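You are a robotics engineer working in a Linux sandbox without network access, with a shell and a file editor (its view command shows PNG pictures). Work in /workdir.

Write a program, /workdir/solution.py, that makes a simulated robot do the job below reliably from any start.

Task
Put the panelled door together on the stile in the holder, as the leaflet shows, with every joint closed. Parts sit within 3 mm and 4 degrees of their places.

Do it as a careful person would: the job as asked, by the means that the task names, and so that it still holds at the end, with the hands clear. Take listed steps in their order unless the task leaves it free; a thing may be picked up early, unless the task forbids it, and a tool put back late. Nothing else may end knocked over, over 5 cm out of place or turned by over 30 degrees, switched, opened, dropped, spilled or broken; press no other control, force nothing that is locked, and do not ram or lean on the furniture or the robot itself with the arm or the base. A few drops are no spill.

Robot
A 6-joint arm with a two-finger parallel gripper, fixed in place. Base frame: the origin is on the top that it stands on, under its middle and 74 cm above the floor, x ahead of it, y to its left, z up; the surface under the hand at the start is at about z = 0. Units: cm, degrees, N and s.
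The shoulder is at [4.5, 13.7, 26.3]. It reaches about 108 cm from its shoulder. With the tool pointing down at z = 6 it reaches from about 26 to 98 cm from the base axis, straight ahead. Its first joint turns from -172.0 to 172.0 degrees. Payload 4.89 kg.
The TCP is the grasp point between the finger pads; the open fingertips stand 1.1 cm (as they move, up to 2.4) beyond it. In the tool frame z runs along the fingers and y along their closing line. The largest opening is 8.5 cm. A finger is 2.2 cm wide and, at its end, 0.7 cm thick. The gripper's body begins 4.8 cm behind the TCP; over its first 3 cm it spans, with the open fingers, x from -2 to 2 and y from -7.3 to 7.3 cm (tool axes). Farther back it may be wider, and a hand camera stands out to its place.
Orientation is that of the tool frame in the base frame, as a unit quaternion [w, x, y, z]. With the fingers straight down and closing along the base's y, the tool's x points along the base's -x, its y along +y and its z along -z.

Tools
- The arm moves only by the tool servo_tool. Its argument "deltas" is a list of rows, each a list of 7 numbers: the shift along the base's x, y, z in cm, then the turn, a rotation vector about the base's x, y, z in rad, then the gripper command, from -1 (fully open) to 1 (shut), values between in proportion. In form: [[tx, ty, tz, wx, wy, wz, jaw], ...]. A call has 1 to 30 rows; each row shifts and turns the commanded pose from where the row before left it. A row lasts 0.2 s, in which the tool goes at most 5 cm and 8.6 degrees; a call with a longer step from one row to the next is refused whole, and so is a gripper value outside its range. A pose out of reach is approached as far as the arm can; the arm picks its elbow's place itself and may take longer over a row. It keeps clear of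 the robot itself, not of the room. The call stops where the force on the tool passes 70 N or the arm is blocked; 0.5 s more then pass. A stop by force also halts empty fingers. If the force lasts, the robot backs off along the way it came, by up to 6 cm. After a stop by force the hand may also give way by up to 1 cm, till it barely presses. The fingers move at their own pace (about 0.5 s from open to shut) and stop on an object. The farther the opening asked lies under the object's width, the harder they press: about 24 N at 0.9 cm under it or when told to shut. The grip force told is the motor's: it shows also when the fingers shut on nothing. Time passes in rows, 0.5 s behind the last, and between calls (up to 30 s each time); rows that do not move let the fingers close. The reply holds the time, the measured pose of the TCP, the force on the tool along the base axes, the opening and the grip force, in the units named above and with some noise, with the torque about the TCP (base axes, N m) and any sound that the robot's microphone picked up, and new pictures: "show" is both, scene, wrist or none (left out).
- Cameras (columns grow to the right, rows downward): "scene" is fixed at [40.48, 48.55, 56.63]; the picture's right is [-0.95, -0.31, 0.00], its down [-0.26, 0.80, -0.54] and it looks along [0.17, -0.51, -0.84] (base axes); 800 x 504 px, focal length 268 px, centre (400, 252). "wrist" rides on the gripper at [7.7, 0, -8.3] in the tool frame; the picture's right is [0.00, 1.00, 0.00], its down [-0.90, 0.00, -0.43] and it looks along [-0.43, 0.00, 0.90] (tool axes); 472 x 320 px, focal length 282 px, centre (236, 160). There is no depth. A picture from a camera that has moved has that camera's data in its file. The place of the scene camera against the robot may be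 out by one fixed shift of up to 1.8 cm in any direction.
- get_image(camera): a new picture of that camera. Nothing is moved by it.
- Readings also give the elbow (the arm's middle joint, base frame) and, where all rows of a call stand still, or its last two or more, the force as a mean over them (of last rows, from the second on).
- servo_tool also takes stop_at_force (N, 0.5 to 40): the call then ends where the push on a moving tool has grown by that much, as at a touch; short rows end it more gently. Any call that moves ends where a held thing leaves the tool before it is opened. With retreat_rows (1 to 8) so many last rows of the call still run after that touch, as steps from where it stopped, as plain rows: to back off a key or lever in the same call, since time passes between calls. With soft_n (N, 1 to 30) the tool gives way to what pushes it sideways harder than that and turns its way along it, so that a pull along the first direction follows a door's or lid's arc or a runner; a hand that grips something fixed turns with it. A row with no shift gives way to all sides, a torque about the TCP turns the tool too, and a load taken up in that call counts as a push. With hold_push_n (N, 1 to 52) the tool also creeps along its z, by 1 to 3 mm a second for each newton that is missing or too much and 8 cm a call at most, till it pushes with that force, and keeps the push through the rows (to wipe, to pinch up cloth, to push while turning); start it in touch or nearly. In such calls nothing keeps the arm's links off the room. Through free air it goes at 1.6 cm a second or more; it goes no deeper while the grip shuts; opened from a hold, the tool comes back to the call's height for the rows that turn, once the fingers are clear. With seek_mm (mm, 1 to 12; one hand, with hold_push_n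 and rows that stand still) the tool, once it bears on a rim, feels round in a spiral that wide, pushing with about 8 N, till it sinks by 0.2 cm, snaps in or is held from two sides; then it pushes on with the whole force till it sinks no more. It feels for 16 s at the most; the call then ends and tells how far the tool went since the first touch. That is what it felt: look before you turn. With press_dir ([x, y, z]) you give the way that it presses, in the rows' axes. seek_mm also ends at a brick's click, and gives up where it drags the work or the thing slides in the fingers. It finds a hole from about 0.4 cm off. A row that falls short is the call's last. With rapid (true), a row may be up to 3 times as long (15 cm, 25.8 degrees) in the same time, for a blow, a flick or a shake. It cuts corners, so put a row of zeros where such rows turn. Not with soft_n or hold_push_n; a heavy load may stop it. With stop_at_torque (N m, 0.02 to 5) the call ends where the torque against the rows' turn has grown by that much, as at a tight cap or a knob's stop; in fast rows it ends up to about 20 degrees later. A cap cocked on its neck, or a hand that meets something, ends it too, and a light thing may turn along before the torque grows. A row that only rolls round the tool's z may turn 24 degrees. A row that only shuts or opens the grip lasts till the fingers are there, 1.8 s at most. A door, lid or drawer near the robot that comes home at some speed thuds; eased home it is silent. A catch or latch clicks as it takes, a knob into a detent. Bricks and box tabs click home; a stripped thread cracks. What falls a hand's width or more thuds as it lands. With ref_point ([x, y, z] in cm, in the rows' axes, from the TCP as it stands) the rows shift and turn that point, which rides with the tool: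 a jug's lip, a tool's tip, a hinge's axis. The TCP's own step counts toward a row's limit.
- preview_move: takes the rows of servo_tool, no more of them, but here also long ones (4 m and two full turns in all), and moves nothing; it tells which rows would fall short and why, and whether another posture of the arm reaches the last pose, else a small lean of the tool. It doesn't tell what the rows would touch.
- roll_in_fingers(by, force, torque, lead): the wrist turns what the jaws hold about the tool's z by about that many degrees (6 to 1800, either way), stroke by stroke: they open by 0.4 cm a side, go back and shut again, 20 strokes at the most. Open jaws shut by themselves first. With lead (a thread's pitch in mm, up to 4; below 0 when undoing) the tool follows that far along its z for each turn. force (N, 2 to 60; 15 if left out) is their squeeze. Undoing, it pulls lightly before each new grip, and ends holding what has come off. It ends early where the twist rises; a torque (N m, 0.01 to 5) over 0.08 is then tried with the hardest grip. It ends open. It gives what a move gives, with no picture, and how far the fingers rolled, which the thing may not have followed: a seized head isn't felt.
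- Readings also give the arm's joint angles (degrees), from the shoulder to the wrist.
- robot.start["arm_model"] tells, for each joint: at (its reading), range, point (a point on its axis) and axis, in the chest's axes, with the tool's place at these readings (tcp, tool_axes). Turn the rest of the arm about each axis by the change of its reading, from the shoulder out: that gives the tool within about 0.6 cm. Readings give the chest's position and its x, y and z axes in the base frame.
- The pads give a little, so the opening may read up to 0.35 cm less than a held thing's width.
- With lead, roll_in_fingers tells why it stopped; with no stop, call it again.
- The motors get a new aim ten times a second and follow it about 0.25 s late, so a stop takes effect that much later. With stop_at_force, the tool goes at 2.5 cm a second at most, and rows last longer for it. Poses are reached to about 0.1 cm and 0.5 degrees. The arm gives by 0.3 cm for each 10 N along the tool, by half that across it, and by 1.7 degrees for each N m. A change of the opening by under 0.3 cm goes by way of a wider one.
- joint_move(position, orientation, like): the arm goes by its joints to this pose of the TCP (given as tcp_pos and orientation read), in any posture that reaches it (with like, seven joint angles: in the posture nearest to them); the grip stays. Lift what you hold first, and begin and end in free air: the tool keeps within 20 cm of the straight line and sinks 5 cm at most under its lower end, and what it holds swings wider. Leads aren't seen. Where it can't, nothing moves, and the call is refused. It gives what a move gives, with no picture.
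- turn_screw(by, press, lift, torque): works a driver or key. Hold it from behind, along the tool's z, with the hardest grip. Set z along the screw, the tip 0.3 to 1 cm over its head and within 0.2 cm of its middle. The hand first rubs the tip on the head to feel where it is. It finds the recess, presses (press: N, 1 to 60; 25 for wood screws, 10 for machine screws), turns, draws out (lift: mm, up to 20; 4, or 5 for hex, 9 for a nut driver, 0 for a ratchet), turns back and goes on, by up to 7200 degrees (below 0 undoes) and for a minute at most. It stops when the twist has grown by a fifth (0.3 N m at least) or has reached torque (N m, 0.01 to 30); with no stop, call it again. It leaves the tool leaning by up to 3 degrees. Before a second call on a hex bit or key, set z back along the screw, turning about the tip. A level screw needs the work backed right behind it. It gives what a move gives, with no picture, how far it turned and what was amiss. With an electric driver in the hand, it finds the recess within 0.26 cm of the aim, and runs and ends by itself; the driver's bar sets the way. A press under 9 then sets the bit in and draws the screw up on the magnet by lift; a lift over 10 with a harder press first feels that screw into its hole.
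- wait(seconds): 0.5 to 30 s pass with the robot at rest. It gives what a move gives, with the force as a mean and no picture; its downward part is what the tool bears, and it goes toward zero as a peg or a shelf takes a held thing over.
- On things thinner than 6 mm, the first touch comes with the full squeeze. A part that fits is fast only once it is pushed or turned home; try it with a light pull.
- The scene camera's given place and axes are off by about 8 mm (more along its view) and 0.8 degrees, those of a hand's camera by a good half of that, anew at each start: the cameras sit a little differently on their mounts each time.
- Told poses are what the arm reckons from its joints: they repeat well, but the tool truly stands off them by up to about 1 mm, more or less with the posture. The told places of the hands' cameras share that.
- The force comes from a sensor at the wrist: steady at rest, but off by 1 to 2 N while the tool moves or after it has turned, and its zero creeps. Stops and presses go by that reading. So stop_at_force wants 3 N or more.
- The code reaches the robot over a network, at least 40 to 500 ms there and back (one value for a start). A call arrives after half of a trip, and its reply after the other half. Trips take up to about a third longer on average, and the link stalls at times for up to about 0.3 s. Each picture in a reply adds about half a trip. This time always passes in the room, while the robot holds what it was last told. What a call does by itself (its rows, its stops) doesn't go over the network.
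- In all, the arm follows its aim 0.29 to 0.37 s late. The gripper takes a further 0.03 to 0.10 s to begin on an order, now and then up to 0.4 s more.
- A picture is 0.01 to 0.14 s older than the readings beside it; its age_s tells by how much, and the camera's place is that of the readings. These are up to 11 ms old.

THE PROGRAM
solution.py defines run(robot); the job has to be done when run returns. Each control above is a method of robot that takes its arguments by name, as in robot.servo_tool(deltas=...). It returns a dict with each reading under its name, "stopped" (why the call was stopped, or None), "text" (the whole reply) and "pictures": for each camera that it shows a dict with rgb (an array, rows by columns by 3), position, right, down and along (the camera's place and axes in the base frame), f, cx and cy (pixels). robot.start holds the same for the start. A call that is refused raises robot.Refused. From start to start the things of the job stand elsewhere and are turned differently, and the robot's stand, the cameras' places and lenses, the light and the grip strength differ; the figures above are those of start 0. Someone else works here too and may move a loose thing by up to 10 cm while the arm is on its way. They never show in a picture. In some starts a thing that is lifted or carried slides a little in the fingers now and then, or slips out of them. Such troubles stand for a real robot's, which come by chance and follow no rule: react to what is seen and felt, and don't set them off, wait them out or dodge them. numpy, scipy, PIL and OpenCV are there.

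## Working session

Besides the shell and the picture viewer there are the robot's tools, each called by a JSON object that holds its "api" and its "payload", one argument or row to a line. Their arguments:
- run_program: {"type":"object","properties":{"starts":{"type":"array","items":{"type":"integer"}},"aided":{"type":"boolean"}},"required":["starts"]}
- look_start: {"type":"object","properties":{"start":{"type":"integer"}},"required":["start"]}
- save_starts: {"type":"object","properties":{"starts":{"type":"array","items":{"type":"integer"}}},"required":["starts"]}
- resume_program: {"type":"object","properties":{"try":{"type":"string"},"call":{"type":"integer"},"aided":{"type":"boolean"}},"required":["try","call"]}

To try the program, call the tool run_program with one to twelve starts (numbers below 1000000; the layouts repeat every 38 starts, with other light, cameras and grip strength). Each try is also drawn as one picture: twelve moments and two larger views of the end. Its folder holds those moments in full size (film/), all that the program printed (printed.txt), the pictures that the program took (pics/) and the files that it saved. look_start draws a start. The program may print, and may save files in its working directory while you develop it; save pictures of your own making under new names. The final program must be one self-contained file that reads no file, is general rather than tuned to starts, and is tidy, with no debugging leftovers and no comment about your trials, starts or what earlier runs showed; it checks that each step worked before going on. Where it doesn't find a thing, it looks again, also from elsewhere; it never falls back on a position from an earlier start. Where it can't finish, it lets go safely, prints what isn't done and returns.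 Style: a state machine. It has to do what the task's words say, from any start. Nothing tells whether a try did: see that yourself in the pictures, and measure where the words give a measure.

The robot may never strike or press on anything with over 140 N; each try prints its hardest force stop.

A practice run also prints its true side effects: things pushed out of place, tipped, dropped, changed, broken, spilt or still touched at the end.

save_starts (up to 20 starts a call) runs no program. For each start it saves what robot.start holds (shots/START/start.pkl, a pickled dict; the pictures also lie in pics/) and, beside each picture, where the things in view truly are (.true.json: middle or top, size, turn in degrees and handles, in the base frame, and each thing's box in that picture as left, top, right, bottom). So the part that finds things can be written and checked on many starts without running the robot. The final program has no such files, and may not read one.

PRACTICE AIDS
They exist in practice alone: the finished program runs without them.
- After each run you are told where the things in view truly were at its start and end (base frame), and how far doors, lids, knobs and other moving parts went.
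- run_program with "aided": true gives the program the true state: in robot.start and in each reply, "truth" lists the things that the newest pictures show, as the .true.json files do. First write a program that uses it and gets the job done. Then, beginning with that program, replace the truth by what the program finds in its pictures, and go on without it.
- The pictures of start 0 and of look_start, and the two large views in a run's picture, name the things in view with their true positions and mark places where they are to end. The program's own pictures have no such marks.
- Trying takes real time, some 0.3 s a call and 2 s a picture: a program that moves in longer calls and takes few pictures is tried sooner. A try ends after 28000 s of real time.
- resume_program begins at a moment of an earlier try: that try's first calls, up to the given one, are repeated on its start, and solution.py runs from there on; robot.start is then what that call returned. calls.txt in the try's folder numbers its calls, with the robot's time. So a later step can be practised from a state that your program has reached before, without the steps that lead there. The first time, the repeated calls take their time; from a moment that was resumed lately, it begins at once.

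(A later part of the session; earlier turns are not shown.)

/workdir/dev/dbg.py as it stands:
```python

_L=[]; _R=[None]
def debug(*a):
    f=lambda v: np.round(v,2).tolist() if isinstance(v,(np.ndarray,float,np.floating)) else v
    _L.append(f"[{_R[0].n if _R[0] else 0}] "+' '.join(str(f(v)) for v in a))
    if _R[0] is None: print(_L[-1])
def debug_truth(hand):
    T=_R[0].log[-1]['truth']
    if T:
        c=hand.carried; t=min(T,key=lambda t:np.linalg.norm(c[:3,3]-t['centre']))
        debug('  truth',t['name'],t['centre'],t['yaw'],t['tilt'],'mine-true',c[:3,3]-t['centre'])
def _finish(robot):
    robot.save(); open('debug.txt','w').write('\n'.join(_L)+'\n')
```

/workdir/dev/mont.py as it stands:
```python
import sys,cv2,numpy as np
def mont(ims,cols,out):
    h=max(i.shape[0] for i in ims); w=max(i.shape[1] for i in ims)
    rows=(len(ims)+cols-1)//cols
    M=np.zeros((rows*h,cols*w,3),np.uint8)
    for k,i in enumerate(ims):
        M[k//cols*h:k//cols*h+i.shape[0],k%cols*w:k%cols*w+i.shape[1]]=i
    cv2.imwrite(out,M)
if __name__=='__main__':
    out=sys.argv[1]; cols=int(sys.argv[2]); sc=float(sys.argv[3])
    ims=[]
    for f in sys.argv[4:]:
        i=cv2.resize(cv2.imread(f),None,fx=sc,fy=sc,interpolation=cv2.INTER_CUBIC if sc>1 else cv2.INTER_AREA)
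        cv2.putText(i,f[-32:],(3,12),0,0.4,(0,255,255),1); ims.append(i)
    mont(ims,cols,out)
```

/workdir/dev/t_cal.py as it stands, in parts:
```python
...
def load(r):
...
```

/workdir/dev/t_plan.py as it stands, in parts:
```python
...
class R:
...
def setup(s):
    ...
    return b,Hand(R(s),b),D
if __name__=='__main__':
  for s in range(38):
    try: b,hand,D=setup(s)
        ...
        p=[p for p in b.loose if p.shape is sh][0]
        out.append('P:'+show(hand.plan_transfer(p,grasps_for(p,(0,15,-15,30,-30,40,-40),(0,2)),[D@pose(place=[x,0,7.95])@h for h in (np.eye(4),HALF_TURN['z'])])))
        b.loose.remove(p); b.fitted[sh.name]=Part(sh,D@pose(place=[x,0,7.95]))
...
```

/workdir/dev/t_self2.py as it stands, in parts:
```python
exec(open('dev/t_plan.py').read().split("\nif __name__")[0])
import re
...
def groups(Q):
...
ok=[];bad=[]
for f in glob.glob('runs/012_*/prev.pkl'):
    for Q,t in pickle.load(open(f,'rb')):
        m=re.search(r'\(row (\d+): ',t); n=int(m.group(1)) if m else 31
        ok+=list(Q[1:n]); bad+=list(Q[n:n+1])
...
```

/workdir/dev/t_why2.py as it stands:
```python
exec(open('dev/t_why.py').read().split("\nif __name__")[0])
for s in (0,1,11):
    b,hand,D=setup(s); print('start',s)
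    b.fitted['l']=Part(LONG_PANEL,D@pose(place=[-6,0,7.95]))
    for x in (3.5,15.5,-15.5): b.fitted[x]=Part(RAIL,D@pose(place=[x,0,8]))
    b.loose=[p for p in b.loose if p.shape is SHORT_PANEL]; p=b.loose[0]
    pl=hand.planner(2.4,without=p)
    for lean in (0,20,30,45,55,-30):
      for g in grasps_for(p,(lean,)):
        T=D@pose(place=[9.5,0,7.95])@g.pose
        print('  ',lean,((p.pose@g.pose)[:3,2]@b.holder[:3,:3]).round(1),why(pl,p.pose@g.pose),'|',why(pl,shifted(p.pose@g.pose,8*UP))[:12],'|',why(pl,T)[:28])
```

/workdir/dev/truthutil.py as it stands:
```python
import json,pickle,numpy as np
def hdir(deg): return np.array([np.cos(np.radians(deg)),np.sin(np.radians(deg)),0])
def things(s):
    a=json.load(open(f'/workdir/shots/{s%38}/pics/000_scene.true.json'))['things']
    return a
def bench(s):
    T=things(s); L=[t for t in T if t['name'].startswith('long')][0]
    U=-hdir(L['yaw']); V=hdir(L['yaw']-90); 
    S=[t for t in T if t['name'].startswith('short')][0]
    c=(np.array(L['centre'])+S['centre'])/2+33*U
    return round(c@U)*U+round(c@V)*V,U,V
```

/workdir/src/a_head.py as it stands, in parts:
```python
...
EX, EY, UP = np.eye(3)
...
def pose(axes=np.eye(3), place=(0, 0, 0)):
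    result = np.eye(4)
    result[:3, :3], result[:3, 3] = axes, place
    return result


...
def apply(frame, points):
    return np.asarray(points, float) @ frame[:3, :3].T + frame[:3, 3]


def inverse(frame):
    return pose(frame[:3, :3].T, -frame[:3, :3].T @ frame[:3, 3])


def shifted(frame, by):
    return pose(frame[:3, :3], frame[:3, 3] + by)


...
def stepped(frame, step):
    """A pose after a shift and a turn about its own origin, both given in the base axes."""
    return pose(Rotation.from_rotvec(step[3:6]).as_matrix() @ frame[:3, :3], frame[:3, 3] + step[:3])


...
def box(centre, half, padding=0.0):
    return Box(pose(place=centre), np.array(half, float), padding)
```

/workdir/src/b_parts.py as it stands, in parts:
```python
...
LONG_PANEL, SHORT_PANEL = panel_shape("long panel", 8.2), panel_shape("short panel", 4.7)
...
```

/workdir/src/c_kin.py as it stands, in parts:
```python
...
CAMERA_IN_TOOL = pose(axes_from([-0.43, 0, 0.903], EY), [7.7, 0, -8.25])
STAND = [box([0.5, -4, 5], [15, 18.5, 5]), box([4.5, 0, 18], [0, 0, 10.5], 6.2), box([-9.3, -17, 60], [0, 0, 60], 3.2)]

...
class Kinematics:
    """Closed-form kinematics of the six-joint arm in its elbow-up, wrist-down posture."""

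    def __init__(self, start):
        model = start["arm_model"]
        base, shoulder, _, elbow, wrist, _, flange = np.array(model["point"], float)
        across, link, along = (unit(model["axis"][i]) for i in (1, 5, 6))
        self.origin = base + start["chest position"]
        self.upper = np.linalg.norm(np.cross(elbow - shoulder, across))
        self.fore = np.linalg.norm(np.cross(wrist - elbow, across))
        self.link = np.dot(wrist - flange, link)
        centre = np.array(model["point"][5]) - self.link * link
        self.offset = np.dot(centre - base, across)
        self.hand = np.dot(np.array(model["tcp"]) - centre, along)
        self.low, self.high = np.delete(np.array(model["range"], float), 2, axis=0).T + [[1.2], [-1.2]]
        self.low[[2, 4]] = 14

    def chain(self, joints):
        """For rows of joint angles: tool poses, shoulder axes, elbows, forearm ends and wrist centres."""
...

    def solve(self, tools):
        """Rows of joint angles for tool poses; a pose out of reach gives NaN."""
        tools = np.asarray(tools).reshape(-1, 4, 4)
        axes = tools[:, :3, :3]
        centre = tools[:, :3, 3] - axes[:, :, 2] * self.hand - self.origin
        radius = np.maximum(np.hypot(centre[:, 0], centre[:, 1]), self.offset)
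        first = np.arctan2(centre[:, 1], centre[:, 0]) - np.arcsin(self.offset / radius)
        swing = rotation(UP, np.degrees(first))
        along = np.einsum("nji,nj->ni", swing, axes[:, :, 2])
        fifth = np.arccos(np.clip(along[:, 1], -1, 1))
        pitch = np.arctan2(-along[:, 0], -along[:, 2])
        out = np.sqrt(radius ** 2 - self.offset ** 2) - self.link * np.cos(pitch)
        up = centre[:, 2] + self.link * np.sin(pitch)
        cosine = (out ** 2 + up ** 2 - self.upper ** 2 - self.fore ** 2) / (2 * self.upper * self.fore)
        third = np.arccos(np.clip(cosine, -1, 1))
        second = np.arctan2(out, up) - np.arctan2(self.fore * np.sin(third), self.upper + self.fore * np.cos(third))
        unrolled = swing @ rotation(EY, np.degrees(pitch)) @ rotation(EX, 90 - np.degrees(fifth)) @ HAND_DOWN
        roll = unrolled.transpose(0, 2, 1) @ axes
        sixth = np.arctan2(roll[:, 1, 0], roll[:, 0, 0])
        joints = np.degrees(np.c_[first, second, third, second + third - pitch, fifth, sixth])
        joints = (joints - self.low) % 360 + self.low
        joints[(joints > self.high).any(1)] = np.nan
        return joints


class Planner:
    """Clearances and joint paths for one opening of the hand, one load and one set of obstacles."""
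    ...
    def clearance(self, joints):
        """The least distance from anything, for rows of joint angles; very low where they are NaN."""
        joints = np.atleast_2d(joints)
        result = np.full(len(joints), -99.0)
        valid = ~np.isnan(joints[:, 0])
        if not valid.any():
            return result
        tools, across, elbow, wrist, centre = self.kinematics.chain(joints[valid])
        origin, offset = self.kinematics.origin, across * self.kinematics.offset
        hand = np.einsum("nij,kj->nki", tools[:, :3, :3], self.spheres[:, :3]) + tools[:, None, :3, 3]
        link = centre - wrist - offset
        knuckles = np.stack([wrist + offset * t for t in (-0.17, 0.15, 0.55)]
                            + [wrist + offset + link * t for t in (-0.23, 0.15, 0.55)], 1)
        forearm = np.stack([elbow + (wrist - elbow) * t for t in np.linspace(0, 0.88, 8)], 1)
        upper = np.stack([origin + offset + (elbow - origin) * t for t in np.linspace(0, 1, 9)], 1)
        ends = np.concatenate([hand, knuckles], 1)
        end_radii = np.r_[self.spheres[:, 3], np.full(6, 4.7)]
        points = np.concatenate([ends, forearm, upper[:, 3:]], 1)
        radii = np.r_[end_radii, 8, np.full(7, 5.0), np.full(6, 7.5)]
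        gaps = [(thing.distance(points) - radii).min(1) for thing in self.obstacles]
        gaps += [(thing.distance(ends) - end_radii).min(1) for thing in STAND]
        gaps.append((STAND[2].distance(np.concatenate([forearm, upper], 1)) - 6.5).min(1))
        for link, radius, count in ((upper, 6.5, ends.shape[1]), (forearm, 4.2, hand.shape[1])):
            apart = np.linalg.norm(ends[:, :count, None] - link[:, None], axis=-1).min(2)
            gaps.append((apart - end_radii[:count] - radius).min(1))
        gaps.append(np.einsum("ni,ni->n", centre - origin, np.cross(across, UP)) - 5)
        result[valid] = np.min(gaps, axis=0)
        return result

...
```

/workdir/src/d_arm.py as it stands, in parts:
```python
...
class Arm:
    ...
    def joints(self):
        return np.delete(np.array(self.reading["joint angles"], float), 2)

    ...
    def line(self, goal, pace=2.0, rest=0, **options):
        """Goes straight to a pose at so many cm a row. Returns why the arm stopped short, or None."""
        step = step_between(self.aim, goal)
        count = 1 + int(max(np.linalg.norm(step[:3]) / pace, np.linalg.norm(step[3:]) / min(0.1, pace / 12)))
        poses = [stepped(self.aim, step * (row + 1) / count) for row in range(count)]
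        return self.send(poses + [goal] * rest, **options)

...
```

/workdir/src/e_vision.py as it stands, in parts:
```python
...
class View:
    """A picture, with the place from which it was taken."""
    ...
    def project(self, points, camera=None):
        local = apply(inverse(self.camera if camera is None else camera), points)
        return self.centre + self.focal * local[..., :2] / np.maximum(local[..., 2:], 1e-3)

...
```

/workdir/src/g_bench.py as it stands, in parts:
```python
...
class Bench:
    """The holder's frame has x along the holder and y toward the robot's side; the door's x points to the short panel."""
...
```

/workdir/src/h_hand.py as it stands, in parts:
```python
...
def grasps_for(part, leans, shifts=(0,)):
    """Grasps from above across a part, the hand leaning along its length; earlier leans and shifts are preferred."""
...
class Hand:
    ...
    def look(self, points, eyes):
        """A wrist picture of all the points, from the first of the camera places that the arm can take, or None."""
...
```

```bash
cd /workdir && cat runs/013_start0/debug.txt; cat > dev/t_stand.py <<'E'
exec(open('dev/t_plan.py').read().split("\nif __name__")[0])
from mont import mont
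ims=[]
for e in pickle.load(open('runs/013_start0/log.pkl','rb'))['log']:
    v=View(e['pic']); im=np.ascontiguousarray(v.rgb[...,::-1]).astype(np.uint8)
    pts=np.array([[-9.3,-17,z] for z in range(10,110,10)]+[[-18,-7,68]])
    for p,P in zip(v.project(pts),pts):
        cv2.circle(im,tuple(p.round().astype(int).tolist()),2,(0,255,255),-1); cv2.putText(im,str(int(P[2])),tuple((p+4).round().astype(int).tolist()),0,.35,(0,255,255))
    ims.append(im)
mont(ims,3,'view/a.png')
E
python3 dev/t_stand.py
```

```text
cat: runs/013_start0/debug.txt: No such file or directory
Traceback (most recent call last):
  File "/workdir/dev/t_stand.py", line 4, in <module>
    for e in pickle.load(open('runs/013_start0/log.pkl','rb'))['log']:
                         ~~~~^^^^^^^^^^^^^^^^^^^^^^^^^^^^^^^^
FileNotFoundError: [Errno 2] No such file or directory: 'runs/013_start0/log.pkl'
```

View /workdir/view/a.png

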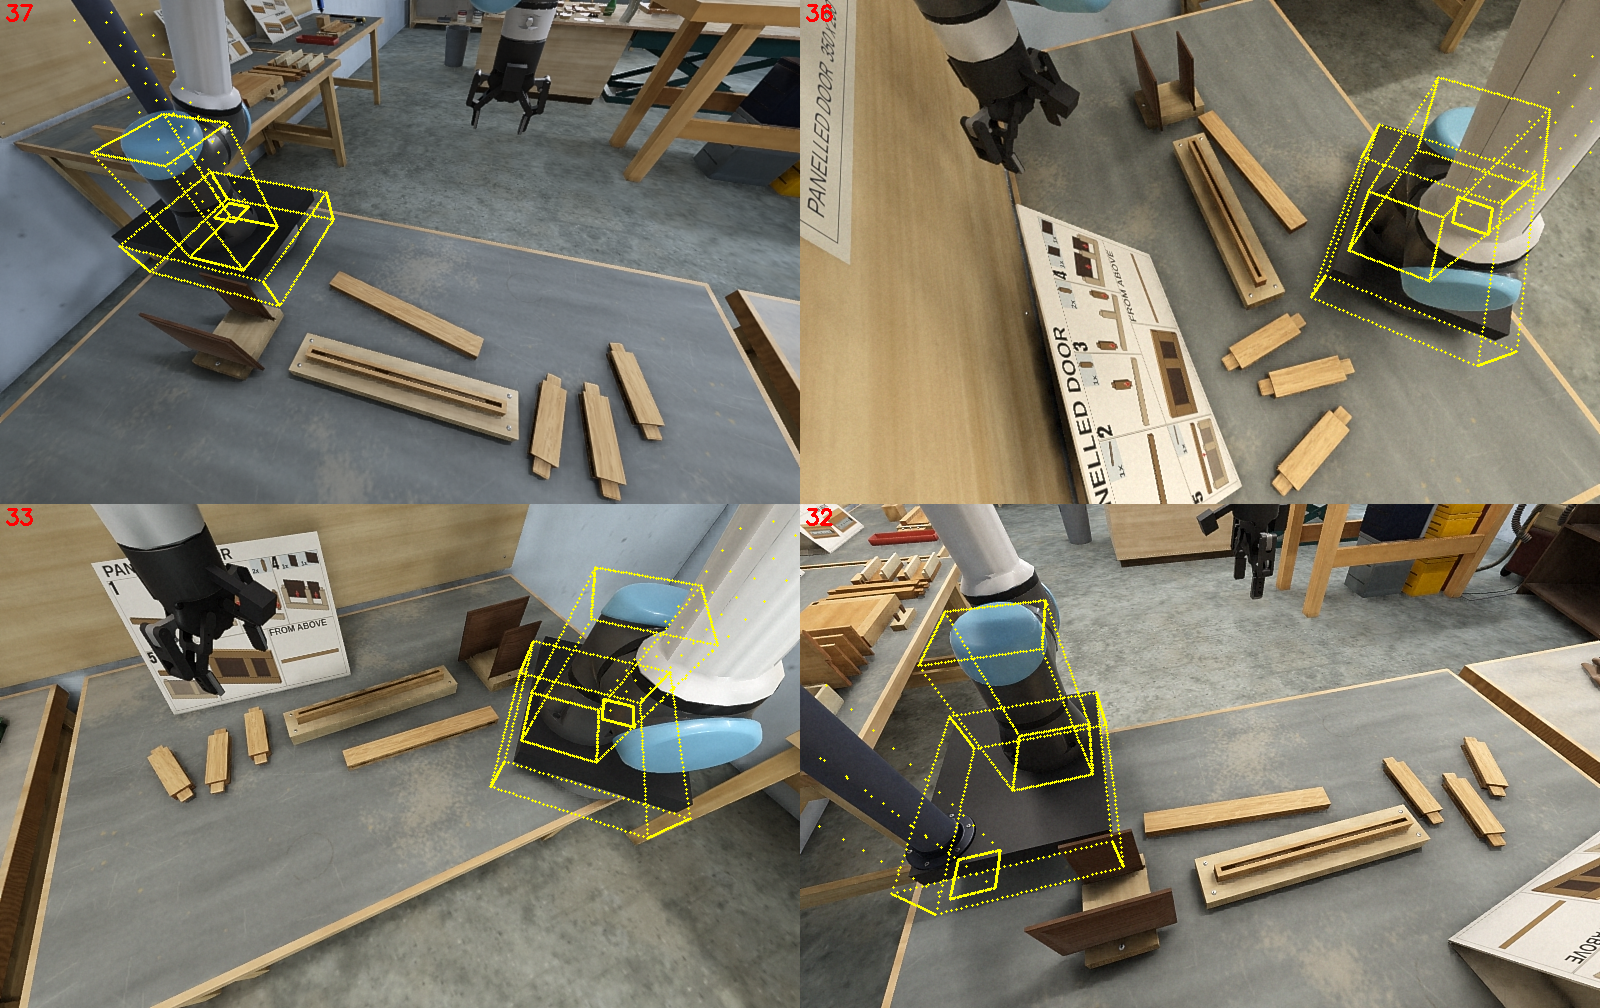

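```bash
cd /workdir && ls runs/013_start0/pics runs/013_start0/film | tr '\n' ' '; python3 - <<'E'
import cv2,glob,numpy as np
f=cv2.imread('runs/013_start0/film.png')[600:]
w=cv2.imread(sorted(glob.glob('runs/013_start0/pics/*wrist.png'))[-1]); w=cv2.resize(w,(590,400))
cv2.imwrite('view/a.png',cv2.resize(np.hstack([w,f]),None,fx=.8,fy=.8))
E
```

```text
runs/013_start0/film: 00_0s.png 01_0s.png 02_0s.png 03_9s.png 04_9s.png 05_9s.png 06_9s.png 07_9s.png 08_9s.png 09_9s.png 10_9s.png 11_9s.png  runs/013_start0/pics: 000_scene.json 000_scene.png 000_wrist.json 000_wrist.png 002_wrist.json 002_wrist.png 
```

View /workdir/view/a.png

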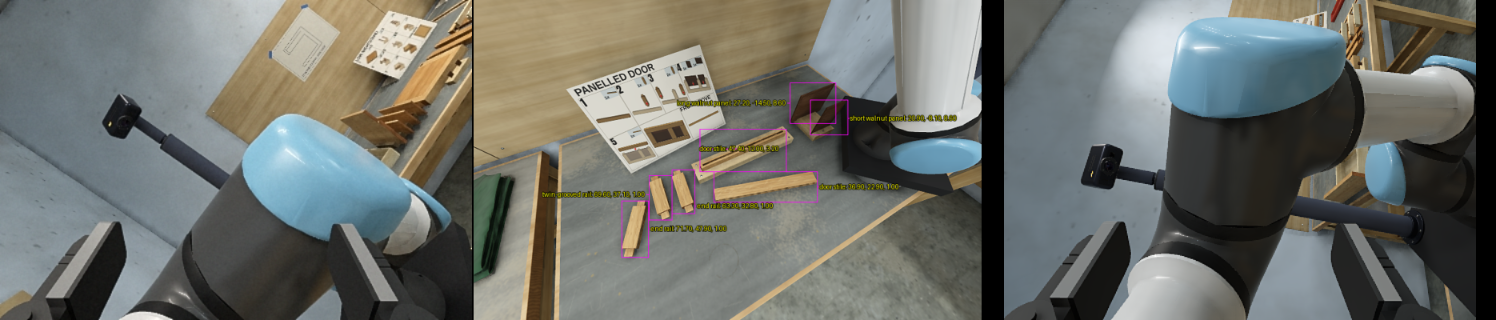

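```bash
cd /workdir && cat > dev/t_fake.py <<'E'
exec(open('dev/t_plan.py').read().split("\nif __name__")[0])
class Fake(R):
    Refused=ValueError
    def __init__(s,n):
        R.__init__(s,n); s.k=Kinematics(s.start); s.T=pose(Rotation.from_quat(np.roll(s.start["orientation"],-1)).as_matrix(),s.start['tcp_pos']); s.calls=[]
    def servo_tool(s,deltas,**o):
        Q=[]
        for d in deltas: s.T=stepped(s.T,np.array(d)); Q.append(s.k.solve(s.T)[0])
        s.calls.append(np.array(Q))
        return {**s.start,'stopped':None,'tcp_pos':s.T[:3,3],'orientation':np.roll(Rotation.from_matrix(s.T[:3,:3]).as_quat(),1),'joint angles':np.insert(Q[-1],2,0),'finger_gap':4.25*(1-d[6])}
    def get_image(s,camera): return s.start
if __name__=='__main__':
    r=Fake(0); hand=Hand(r,Bench()); H=setup(0)[0].holder
    for eye in ([45,42,62],[58,5,60]): hand.look([[-10,-10,35],[-10,-10,80]],[np.array(eye)+[0,0,z] for z in (0,-10,10,-20)])
    for q in r.calls[1][6:13]:
        T,a,e,w,c=r.k.chain(q); print(q.round(),apply(inverse(H),np.vstack([e,w])).round(1).tolist())
    J=json.load(open('runs/013_start0/pics/002_wrist.json')); print(J)
E
python3 dev/t_fake.py
```

```text
[ -3.  42.  33. -19.  92.  75.] [[-18.5, -0.4, 57.7], [7.1, -28.4, 67.7]]
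[ -7.  41.  34. -18.  92.  78.] [[-20.6, -1.5, 58.2], [2.5, -31.5, 68.1]]
[-12.  40.  35. -16.  93.  81.] [[-22.9, -2.3, 58.7], [-2.3, -34.2, 68.6]]
[-15.  40.  36. -15.  94.  83.] [[-24.4, -2.8, 59.1], [-5.6, -35.8, 68.9]]
[-17.  39.  36. -15.  94.  84.] [[-25.1, -3.0, 59.2], [-7.2, -36.4, 69.0]]
[-17.  39.  36. -15.  94.  84.] [[-25.1, -3.0, 59.2], [-7.2, -36.4, 69.0]]
{'position': [44.97, 41.99, 61.89], 'right': [-0.356, 0.4465, -0.8209], 'down': [0.5879, -0.5758, -0.5682], 'along': [-0.7264, -0.6849, -0.0575], 'f': 282.2, 'cx': 236.0, 'cy': 160.0, 'age_s': 0.044}
```

```bash
cd /workdir && cat > dev/t_self3.py <<'E'
exec(open('dev/t_self2.py').read().split("go,gb=")[0])
n1=n2=0
for f in glob.glob('runs/012_*/prev.pkl'):
    for Q,t in pickle.load(open(f,'rb')):
        m=re.search(r'\(row (\d+): ',t); n=int(m.group(1)) if m else 31
        g=groups(Q); d=g['el','post']
        if d[:n].min()<-6 and n1<3: n1+=1; print(n,d.round().astype(int).tolist(),Q[[8,min(n,30)]].round().tolist(),t[:60])
        if n<31 and n2<6 and min(v[n] for v in g.values())>2.5 : n2+=1; print('  ',n,Q[n].round(),sorted((round(v[n],1).item(),x) for x,v in g.items())[:2],t[t.find('short by'):][:40])
E
python3 dev/t_self3.py
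```

```text
31 [16, 15, 14, 12, 11, 9, 8, 7, 5, 4, 2, 0, -2, -4, -5, -7, -9, -8, -7, -5, -3, -1, 0, 2, 3, 5, 7, 8, 9, 11, 12] [[75.0, -7.0, 112.0, 73.0, 104.0, -97.0], [102.0, -56.0, 123.0, 62.0, 107.0, -84.0]] every row is in reach
16 [16, 15, 14, 12, 11, 10, 8, 7, 5, 2, -1, -4, -7, -8, -6, -3, 0, 2, 5, 7, 9, 12, 14, 15, 17, 19, 20, 21, 22, 23, 24] [[87.0, -4.0, 129.0, 45.0, 139.0, 105.0], [96.0, -35.0, 135.0, 50.0, 127.0, 111.0]] would fall short: row 16, 17, 18, 19, 20, 21, 22, 23, 24, 25
   18 [-83.  52. 154. 250. 110.  34.] [(2.6, ('w1', 'plinth')), (2.8, ('w3', 'up'))] short by 0.3 cm and 0.0 degrees; no clea
26 [16, 15, 14, 13, 11, 10, 9, 8, 6, 3, 0, -3, -6, -6, -4, -1, 2, 5, 8, 11, 14, 17, 19, 22, 24, 26, 28, 30, 32, 33, 34] [[90.0, -2.0, 135.0, 100.0, 100.0, -99.0], [131.0, -68.0, 138.0, 75.0, 108.0, -90.0]] would fall short: row 26, 27, 28, 29, 30 (row 26: the arm wo
   18 [ 61.  -0. 109.  50. 157.  49.] [(4.4, ('cam', 'fo')), (4.8, ('body', 'fo'))] short by 0.1 cm and 3.0 degrees; another
   13 [-76. -66. 134.  67. 118. 158.] [(2.6, ('fing', 'house')), (2.8, ('fing', 'sh'))] short by 0.9 cm and 2.0 degrees; no clea
   13 [-19. -66. 133.  65. 114. 139.] [(2.5, ('fing', 'sh')), (2.8, ('fing', 'house'))] short by 0.8 cm and 2.0 degrees; no clea
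```

```bash
cd /workdir && python3 - <<'E'
s=open('src/c_kin.py').read()
s=s.replace("box([0.5, -4, 5], [15, 18.5, 5]), box([4.5, 0, 18], [0, 0, 10.5], 6.2), box([-9.3, -17, 60], [0, 0, 60], 3.2)","box([0.5, -4, 5], [15, 18.5, 5]), box([4.5, 0, 18], [0, 0, 10.5], 9.2), box([-9.3, -17.5, 50], [0, 0, 50], 4.7)")
s=s.replace("1)) - 6.5)","1)) - 7)")
s=s.replace("((upper, 6.5, ends.shape[1]), (forearm, 4.2, hand.shape[1]))","((upper, 8.9, ends.shape[1]), (forearm, 6.5, hand.shape[1]))")
open('src/c_kin.py','w').write(s)
s=open('dev/t_plan.py').read()
s=s.replace("(0,15,-15,30,-30,40,-40),(0,2)","(0,15,-15,30,-30,38,45,50),(0,1.5,2.5)")
open('dev/t_plan.py','w').write(s)
E
python3 dev/t_plan.py | awk '{print $1,$2,$3,$(NF-4),$(NF-3),$(NF-2),$(NF-1),$NF}' | sort -k2,3 -u; python3 dev/t_why2.py | grep -E 'start|(45|30) \[-' | cut -c1-150
```

```text
35 [-32. 24.] 15.5:30B^/30B^ 30B^/30B^ P:90B P:-- T:45F
1 [-33. 26.] 15.5:30B^/30B^ 30B^/30B^ P:90B P:60F T:45F
6 [-37. 24.] 15.5:45B/45B 45B/15B^ P:90B P:-- T:45F
0 [-38. 21.] 15.5:45B/45B 45B/45B P:75B^ P:-- T:30F
2 [-41. 30.] 15.5:45B/45B 15B^/37B P:90B P:75B^ T:45F
7 [-42. 24.] 15.5:45B/45B 45B/30B^ P:90B P:60B^ T:30F
9 [-43. 26.] 15.5:45B/45B 45B/30F P:90B P:60B^ T:45F
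11 [-47. 19.] 15.5:45F/45F 45B/45F P:90B P:-- T:30F
17 [-47. 24.] 15.5:45B/45F 45B/45F P:90B P:75B^ T:30F
36 [19. 26.] 15.5:37F/37B 45F/45B P:90B P:90B T:-30F
start 0
   30 [-0.5  0.  -0.9] -3.4 upper [-32. -19. 162. 136. 119. -75.] | 2.8 upper [- | 0.2 obs6 [1.2  0.33 8.  ] [ 
   45 [-0.7 -0.  -0.7] 0.5 upper [-19.  -3. 156. 129. 129. -55.] | 2.9 fore [-1 | -1.0 obs6 [1.2  0.33 8.  ] [
   -30 [-0.5  0.  -0.9] -3.4 upper [-32. -19. 162. 136. 119. 105.] | 2.8 upper [- | -1.7 obs3 [8.2 0.2 6.7] [  1
start 1
   30 [-0.5  0.  -0.9] -3.9 upper [-47. -11. 162. 152. 120. -93.] | 1.8 upper [- | 0.2 obs5 [1.2  0.33 8.  ] [ 
   45 [-0.7 -0.  -0.7] -1.5 upper [-34.   2. 159. 150. 134. -75.] | 2.7 upper [- | -1.0 obs5 [1.2  0.33 8.  ] [
   -30 [-0.5  0.  -0.9] -3.9 upper [-47. -11. 162. 152. 120.  87.] | 1.8 upper [- | -1.7 obs2 [8.2 0.2 6.7] [ -8
start 11
   30 [-0.5 -0.  -0.9] 3.1 stand0 [ 35.  -8. 151. 125. 114. -51.] | -2.7 post-ar | 0.2 obs5 [1.2  0.33 8.  ] [ 
   45 [-0.7 -0.  -0.7] 2.3 obs6 [2. 1. 6.] [ 43.   4. 143. 113. 121. -37.] | 3.4 fore [ 4 | -1.0 obs5 [1.2  0.33 8.  ] [
   -30 [-0.5 -0.  -0.9] 1.2 obs6 [2. 1. 6.] [ 35.  -8. 151. 125. 114. 129.] | -2.7 post-ar | -1.7 obs2 [8.2 0.2 6.7] [ 55
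```

```bash
cd /workdir && cat > dev/t_why2.py <<'E'
exec(open('dev/t_why.py').read().split("\nif __name__")[0])
def both(k,T):
    lo,hi=k.low.copy(),k.high.copy(); k.low[:]=-180;k.high[:]=180; q=k.solve(T); k.low[:]=lo;k.high[:]=hi
    f=q.copy(); f[:,3]+=180; f[:,4]*=-1; f[:,5]+=180; out=[]
    for j,l,h in ((q,lo,hi),(f,np.r_[lo[:4],-hi[4],lo[5]],np.r_[hi[:4],-lo[4],hi[5]])):
        j=(j-l)%360+l; j[(j>h).any(1)]=np.nan; out.append(j)
    return out
for s in (35,1,6,0,2,7,9,11,17):
    b,hand,D=setup(s); k=hand.arm.kinematics
    p=[p for p in b.loose if p.shape is SHORT_PANEL][0]; pl=Planner(k,[],2.4); line=[[],[]]
    for lean in (-30,-15,0,15,30,38,45,52,60):
        best=[-99,-99]
        for sg in (1,-1):
          for g in grasps_for(p,(sg*abs(lean),),(abs(lean)/25*sg,)):
            T=p.pose@g.pose
            if lean*(T[:3,2]@b.holder[:3,0])>0: continue
            for i,j in enumerate(both(k,[shifted(T,h*UP) for h in (0.7,3,5)])): best[i]=max(best[i],pl.clearance(j).min())
        for i in (0,1): line[i].append(f'{best[i]:5.1f}' if best[i]>-90 else '    -')
    print(f'{s:2}',*line[0],'| flipped',*line[1])
E
python3 dev/t_why2.py
```

```text
35  -1.5  -1.5     -     -     -     -     -  -3.9  -2.4 | flipped     -     -     -     -     -     -     - -11.8 -10.4
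 1  -0.2  -1.1  -3.4     -  -4.2  -3.6  -2.8  -1.8  -0.4 | flipped     -     -     -     - -11.8 -11.2 -10.6 -10.2 -10.7
 6  -4.0  -2.4     -     -  -2.6  -1.4  -0.2   1.3   2.9 | flipped     -     -     -     - -10.2  -9.7 -10.4 -10.4     -
 0  -8.3  -7.2     -     -  -3.8  -2.5  -1.0   0.6   2.4 | flipped -11.4 -15.2     -     - -10.9  -9.6  -8.6     -     -
 2   0.7   0.1   0.4   1.7   1.7   1.7   1.7   1.7   1.7 | flipped     -     - -10.6  -7.2  -4.2  -4.8  -4.6  -3.7     -
 7  -4.6  -2.8  -3.2  -1.5   1.3   2.7   4.1   5.5   4.7 | flipped     -     -     - -10.4  -8.6  -8.5     -     -     -
 9  -2.1  -2.4  -2.1  -0.0   2.6   4.1   5.5   5.5   4.7 | flipped     -     - -12.9  -9.5  -6.4  -6.4     -     -     -
11 -10.3     -     -  -0.9  -1.3   2.6   3.4   3.4   3.3 | flipped -17.0     -     -     -     -     -     -     -     -
17     -  -3.1  -1.7   0.8   2.9   6.3   6.5   5.8   5.1 | flipped     -     - -13.6  -8.7  -5.9     -     -     -     -
```

```bash
cd /workdir && python3 - <<'E'
s=open('src/c_kin.py').read()
s=s.replace('''in its elbow-up, wrist-down posture."""''','''with its elbow up; the fifth joint's sign is its posture."""''')
s=s.replace("        self.low[[2, 4]] = 14\n","        self.low[2] = 14\n")
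s=s.replace("def solve(self, tools):","def solve(self, tools, posture=1):")
s=s.replace("fifth = np.arccos(np.clip(along[:, 1], -1, 1))\n        pitch = np.arctan2(-along[:, 0], -along[:, 2])","fifth = posture * np.arccos(np.clip(along[:, 1], -1, 1))\n        pitch = np.arctan2(-posture * along[:, 0], -posture * along[:, 2])")
s=s.replace("joints[(joints > self.high).any(1)] = np.nan","joints[(joints > self.high).any(1) | (np.abs(joints[:, 4]) < 14)] = np.nan")
open('src/c_kin.py','w').write(s)
s=open('dev/t_why2.py').read()
s=s[:s.index('def both')]+"def both(k,T): return k.solve(T),k.solve(T,-1)\n"+s[s.index('for s in (35'):]
s+='''
    T=D@pose(place=[9.5,0,7.95])
    for g in grasps_for(p,(0,)):
        j=k.solve([shifted(T@g.pose,h*UP) for h in (0,8,17)]+[shifted(p.pose@g.pose,h*UP) for h in (0,8,17,25)],-1); print('      ',pl.clearance(j).round(1),j[[0,3]].round().tolist())
'''
open('dev/t_why2.py','w').write(s)
E
python3 dev/t_why2.py
```

```text
35  -1.5  -1.5     -     -     -     -     -  -3.9  -2.4 | flipped  -1.7  -1.2   0.2   1.1   2.3   3.1   3.0   2.1   1.1
       [  3.    2.4 -99.    0.3   0.8 -99.  -99. ] [[19.0, 17.0, 118.0, -45.0, -90.0, 109.0], [-46.0, 2.0, 143.0, -36.0, -90.0, 44.0]]
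       [  3.    2.4 -99.   -1.5  -1.5 -99.  -99. ] [[19.0, 17.0, 118.0, -45.0, -90.0, -71.0], [-46.0, 2.0, 143.0, -36.0, -90.0, -136.0]]
 1  -0.2  -1.1  -3.4     -  -4.2  -3.6  -2.8  -1.8  -0.4 | flipped  -2.3   0.8   2.0   2.6   3.2   3.1   2.9   2.0   1.0
       [  2.9   2.4 -99.    1.7   2.6 -99.  -99. ] [[-26.0, 19.0, 115.0, -46.0, -90.0, 109.0], [-85.0, 5.0, 139.0, -36.0, -90.0, 50.0]]
       [  2.9   2.4 -99.    1.2   1.2 -99.  -99. ] [[-26.0, 19.0, 115.0, -46.0, -90.0, -71.0], [-85.0, 5.0, 139.0, -36.0, -90.0, -130.0]]
 6  -4.0  -2.4     -     -  -2.6  -1.4  -0.2   1.3   2.9 | flipped  -4.0  -2.4   0.8   2.4   3.8   3.2   2.6   1.8   0.9
       [  2.9   2.4 -99.    0.6   0.4 -99.  -99. ] [[27.0, 21.0, 112.0, -47.0, -90.0, 117.0], [-31.0, 2.0, 142.0, -36.0, -90.0, 59.0]]
       [  2.9   2.4 -99.    0.6   0.4 -99.  -99. ] [[27.0, 21.0, 112.0, -47.0, -90.0, -63.0], [-31.0, 2.0, 142.0, -36.0, -90.0, -121.0]]
 0  -8.3  -7.2     -     -  -3.8  -2.5  -1.0   0.6   2.4 | flipped  -8.3  -7.2  -3.3   0.4   2.6   3.1   2.7   2.0   1.2
       [  2.9   2.4 -99.   -3.2  -3.5 -99.  -99. ] [[-14.0, 19.0, 114.0, -47.0, -90.0, 121.0], [-81.0, -3.0, 148.0, -36.0, -90.0, 54.0]]
       [  2.9   2.4 -99.   -3.2  -3.5 -99.  -99. ] [[-14.0, 19.0, 114.0, -47.0, -90.0, -59.0], [-81.0, -3.0, 148.0, -36.0, -90.0, -126.0]]
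 2   0.7   0.1   0.4   1.7   1.7   1.7   1.7   1.7   1.7 | flipped -10.9  -6.1  -0.6   1.7   1.7   1.7   1.7   1.4   0.4
       [  2.7   2.3 -99.   -0.6  -0.6 -99.  -99. ] [[-62.0, 29.0, 99.0, -52.0, -90.0, 118.0], [-103.0, 12.0, 130.0, -38.0, -90.0, 77.0]]
       [  2.7   2.3 -99.   -0.6  -0.6 -99.  -99. ] [[-62.0, 29.0, 99.0, -52.0, -90.0, -62.0], [-103.0, 12.0, 130.0, -38.0, -90.0, -103.0]]
 7  -4.6  -2.8  -3.2  -1.5   1.3   2.7   4.1   5.5   4.7 | flipped  -4.6  -1.9   2.2   3.8   3.6   3.0   2.4   1.8   1.0
       [  2.8   2.4 -99.    1.9   1.8 -99.  -99. ] [[34.0, 25.0, 105.0, -50.0, -90.0, 124.0], [-14.0, 5.0, 139.0, -36.0, -90.0, 76.0]]
       [  2.8   2.4 -99.    1.9   1.8 -99.  -99. ] [[34.0, 25.0, 105.0, -50.0, -90.0, -56.0], [-14.0, 5.0, 139.0, -36.0, -90.0, -104.0]]
 9  -2.1  -2.4  -2.1  -0.0   2.6   4.1   5.5   5.5   4.7 | flipped  -2.1   0.6   2.9   3.7   3.6   2.9   2.4   1.7   0.8
       [  2.7   2.3 -99.    3.5   2.6 -99.  -99. ] [[-11.0, 27.0, 102.0, -51.0, -90.0, 124.0], [-55.0, 8.0, 136.0, -37.0, -90.0, 80.0]]
       [  2.7   2.3 -99.    3.5   2.6 -99.  -99. ] [[-11.0, 27.0, 102.0, -51.0, -90.0, -56.0], [-55.0, 8.0, 136.0, -37.0, -90.0, -100.0]]
11 -10.3     -     -  -0.9  -1.3   2.6   3.4   3.4   3.3 | flipped -10.3  -5.4   0.3   3.4   3.4   3.0   2.6     -     -
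       [  2.7   2.3 -99.    0.8  -0.1 -99.  -99. ] [[45.0, 27.0, 102.0, -51.0, -90.0, 135.0], [2.0, 3.0, 141.0, -36.0, -90.0, 92.0]]
       [  2.7   2.3 -99.    0.8  -0.1 -99.  -99. ] [[45.0, 27.0, 102.0, -51.0, -90.0, -45.0], [2.0, 3.0, 141.0, -36.0, -90.0, -88.0]]
17     -  -3.1  -1.7   0.8   2.9   6.3   6.5   5.8   5.1 | flipped  -2.6   0.8   2.9   3.6   3.4   2.9   2.4     -     -
       [  2.6   2.3 -99.    3.5   2.6 -99.  -99. ] [[40.0, 30.0, 97.0, -53.0, -90.0, 130.0], [2.0, 9.0, 134.0, -37.0, -90.0, 92.0]]
       [  2.6   2.3 -99.    3.5   2.6 -99.  -99. ] [[40.0, 30.0, 97.0, -53.0, -90.0, -50.0], [2.0, 9.0, 134.0, -37.0, -90.0, -88.0]]
```

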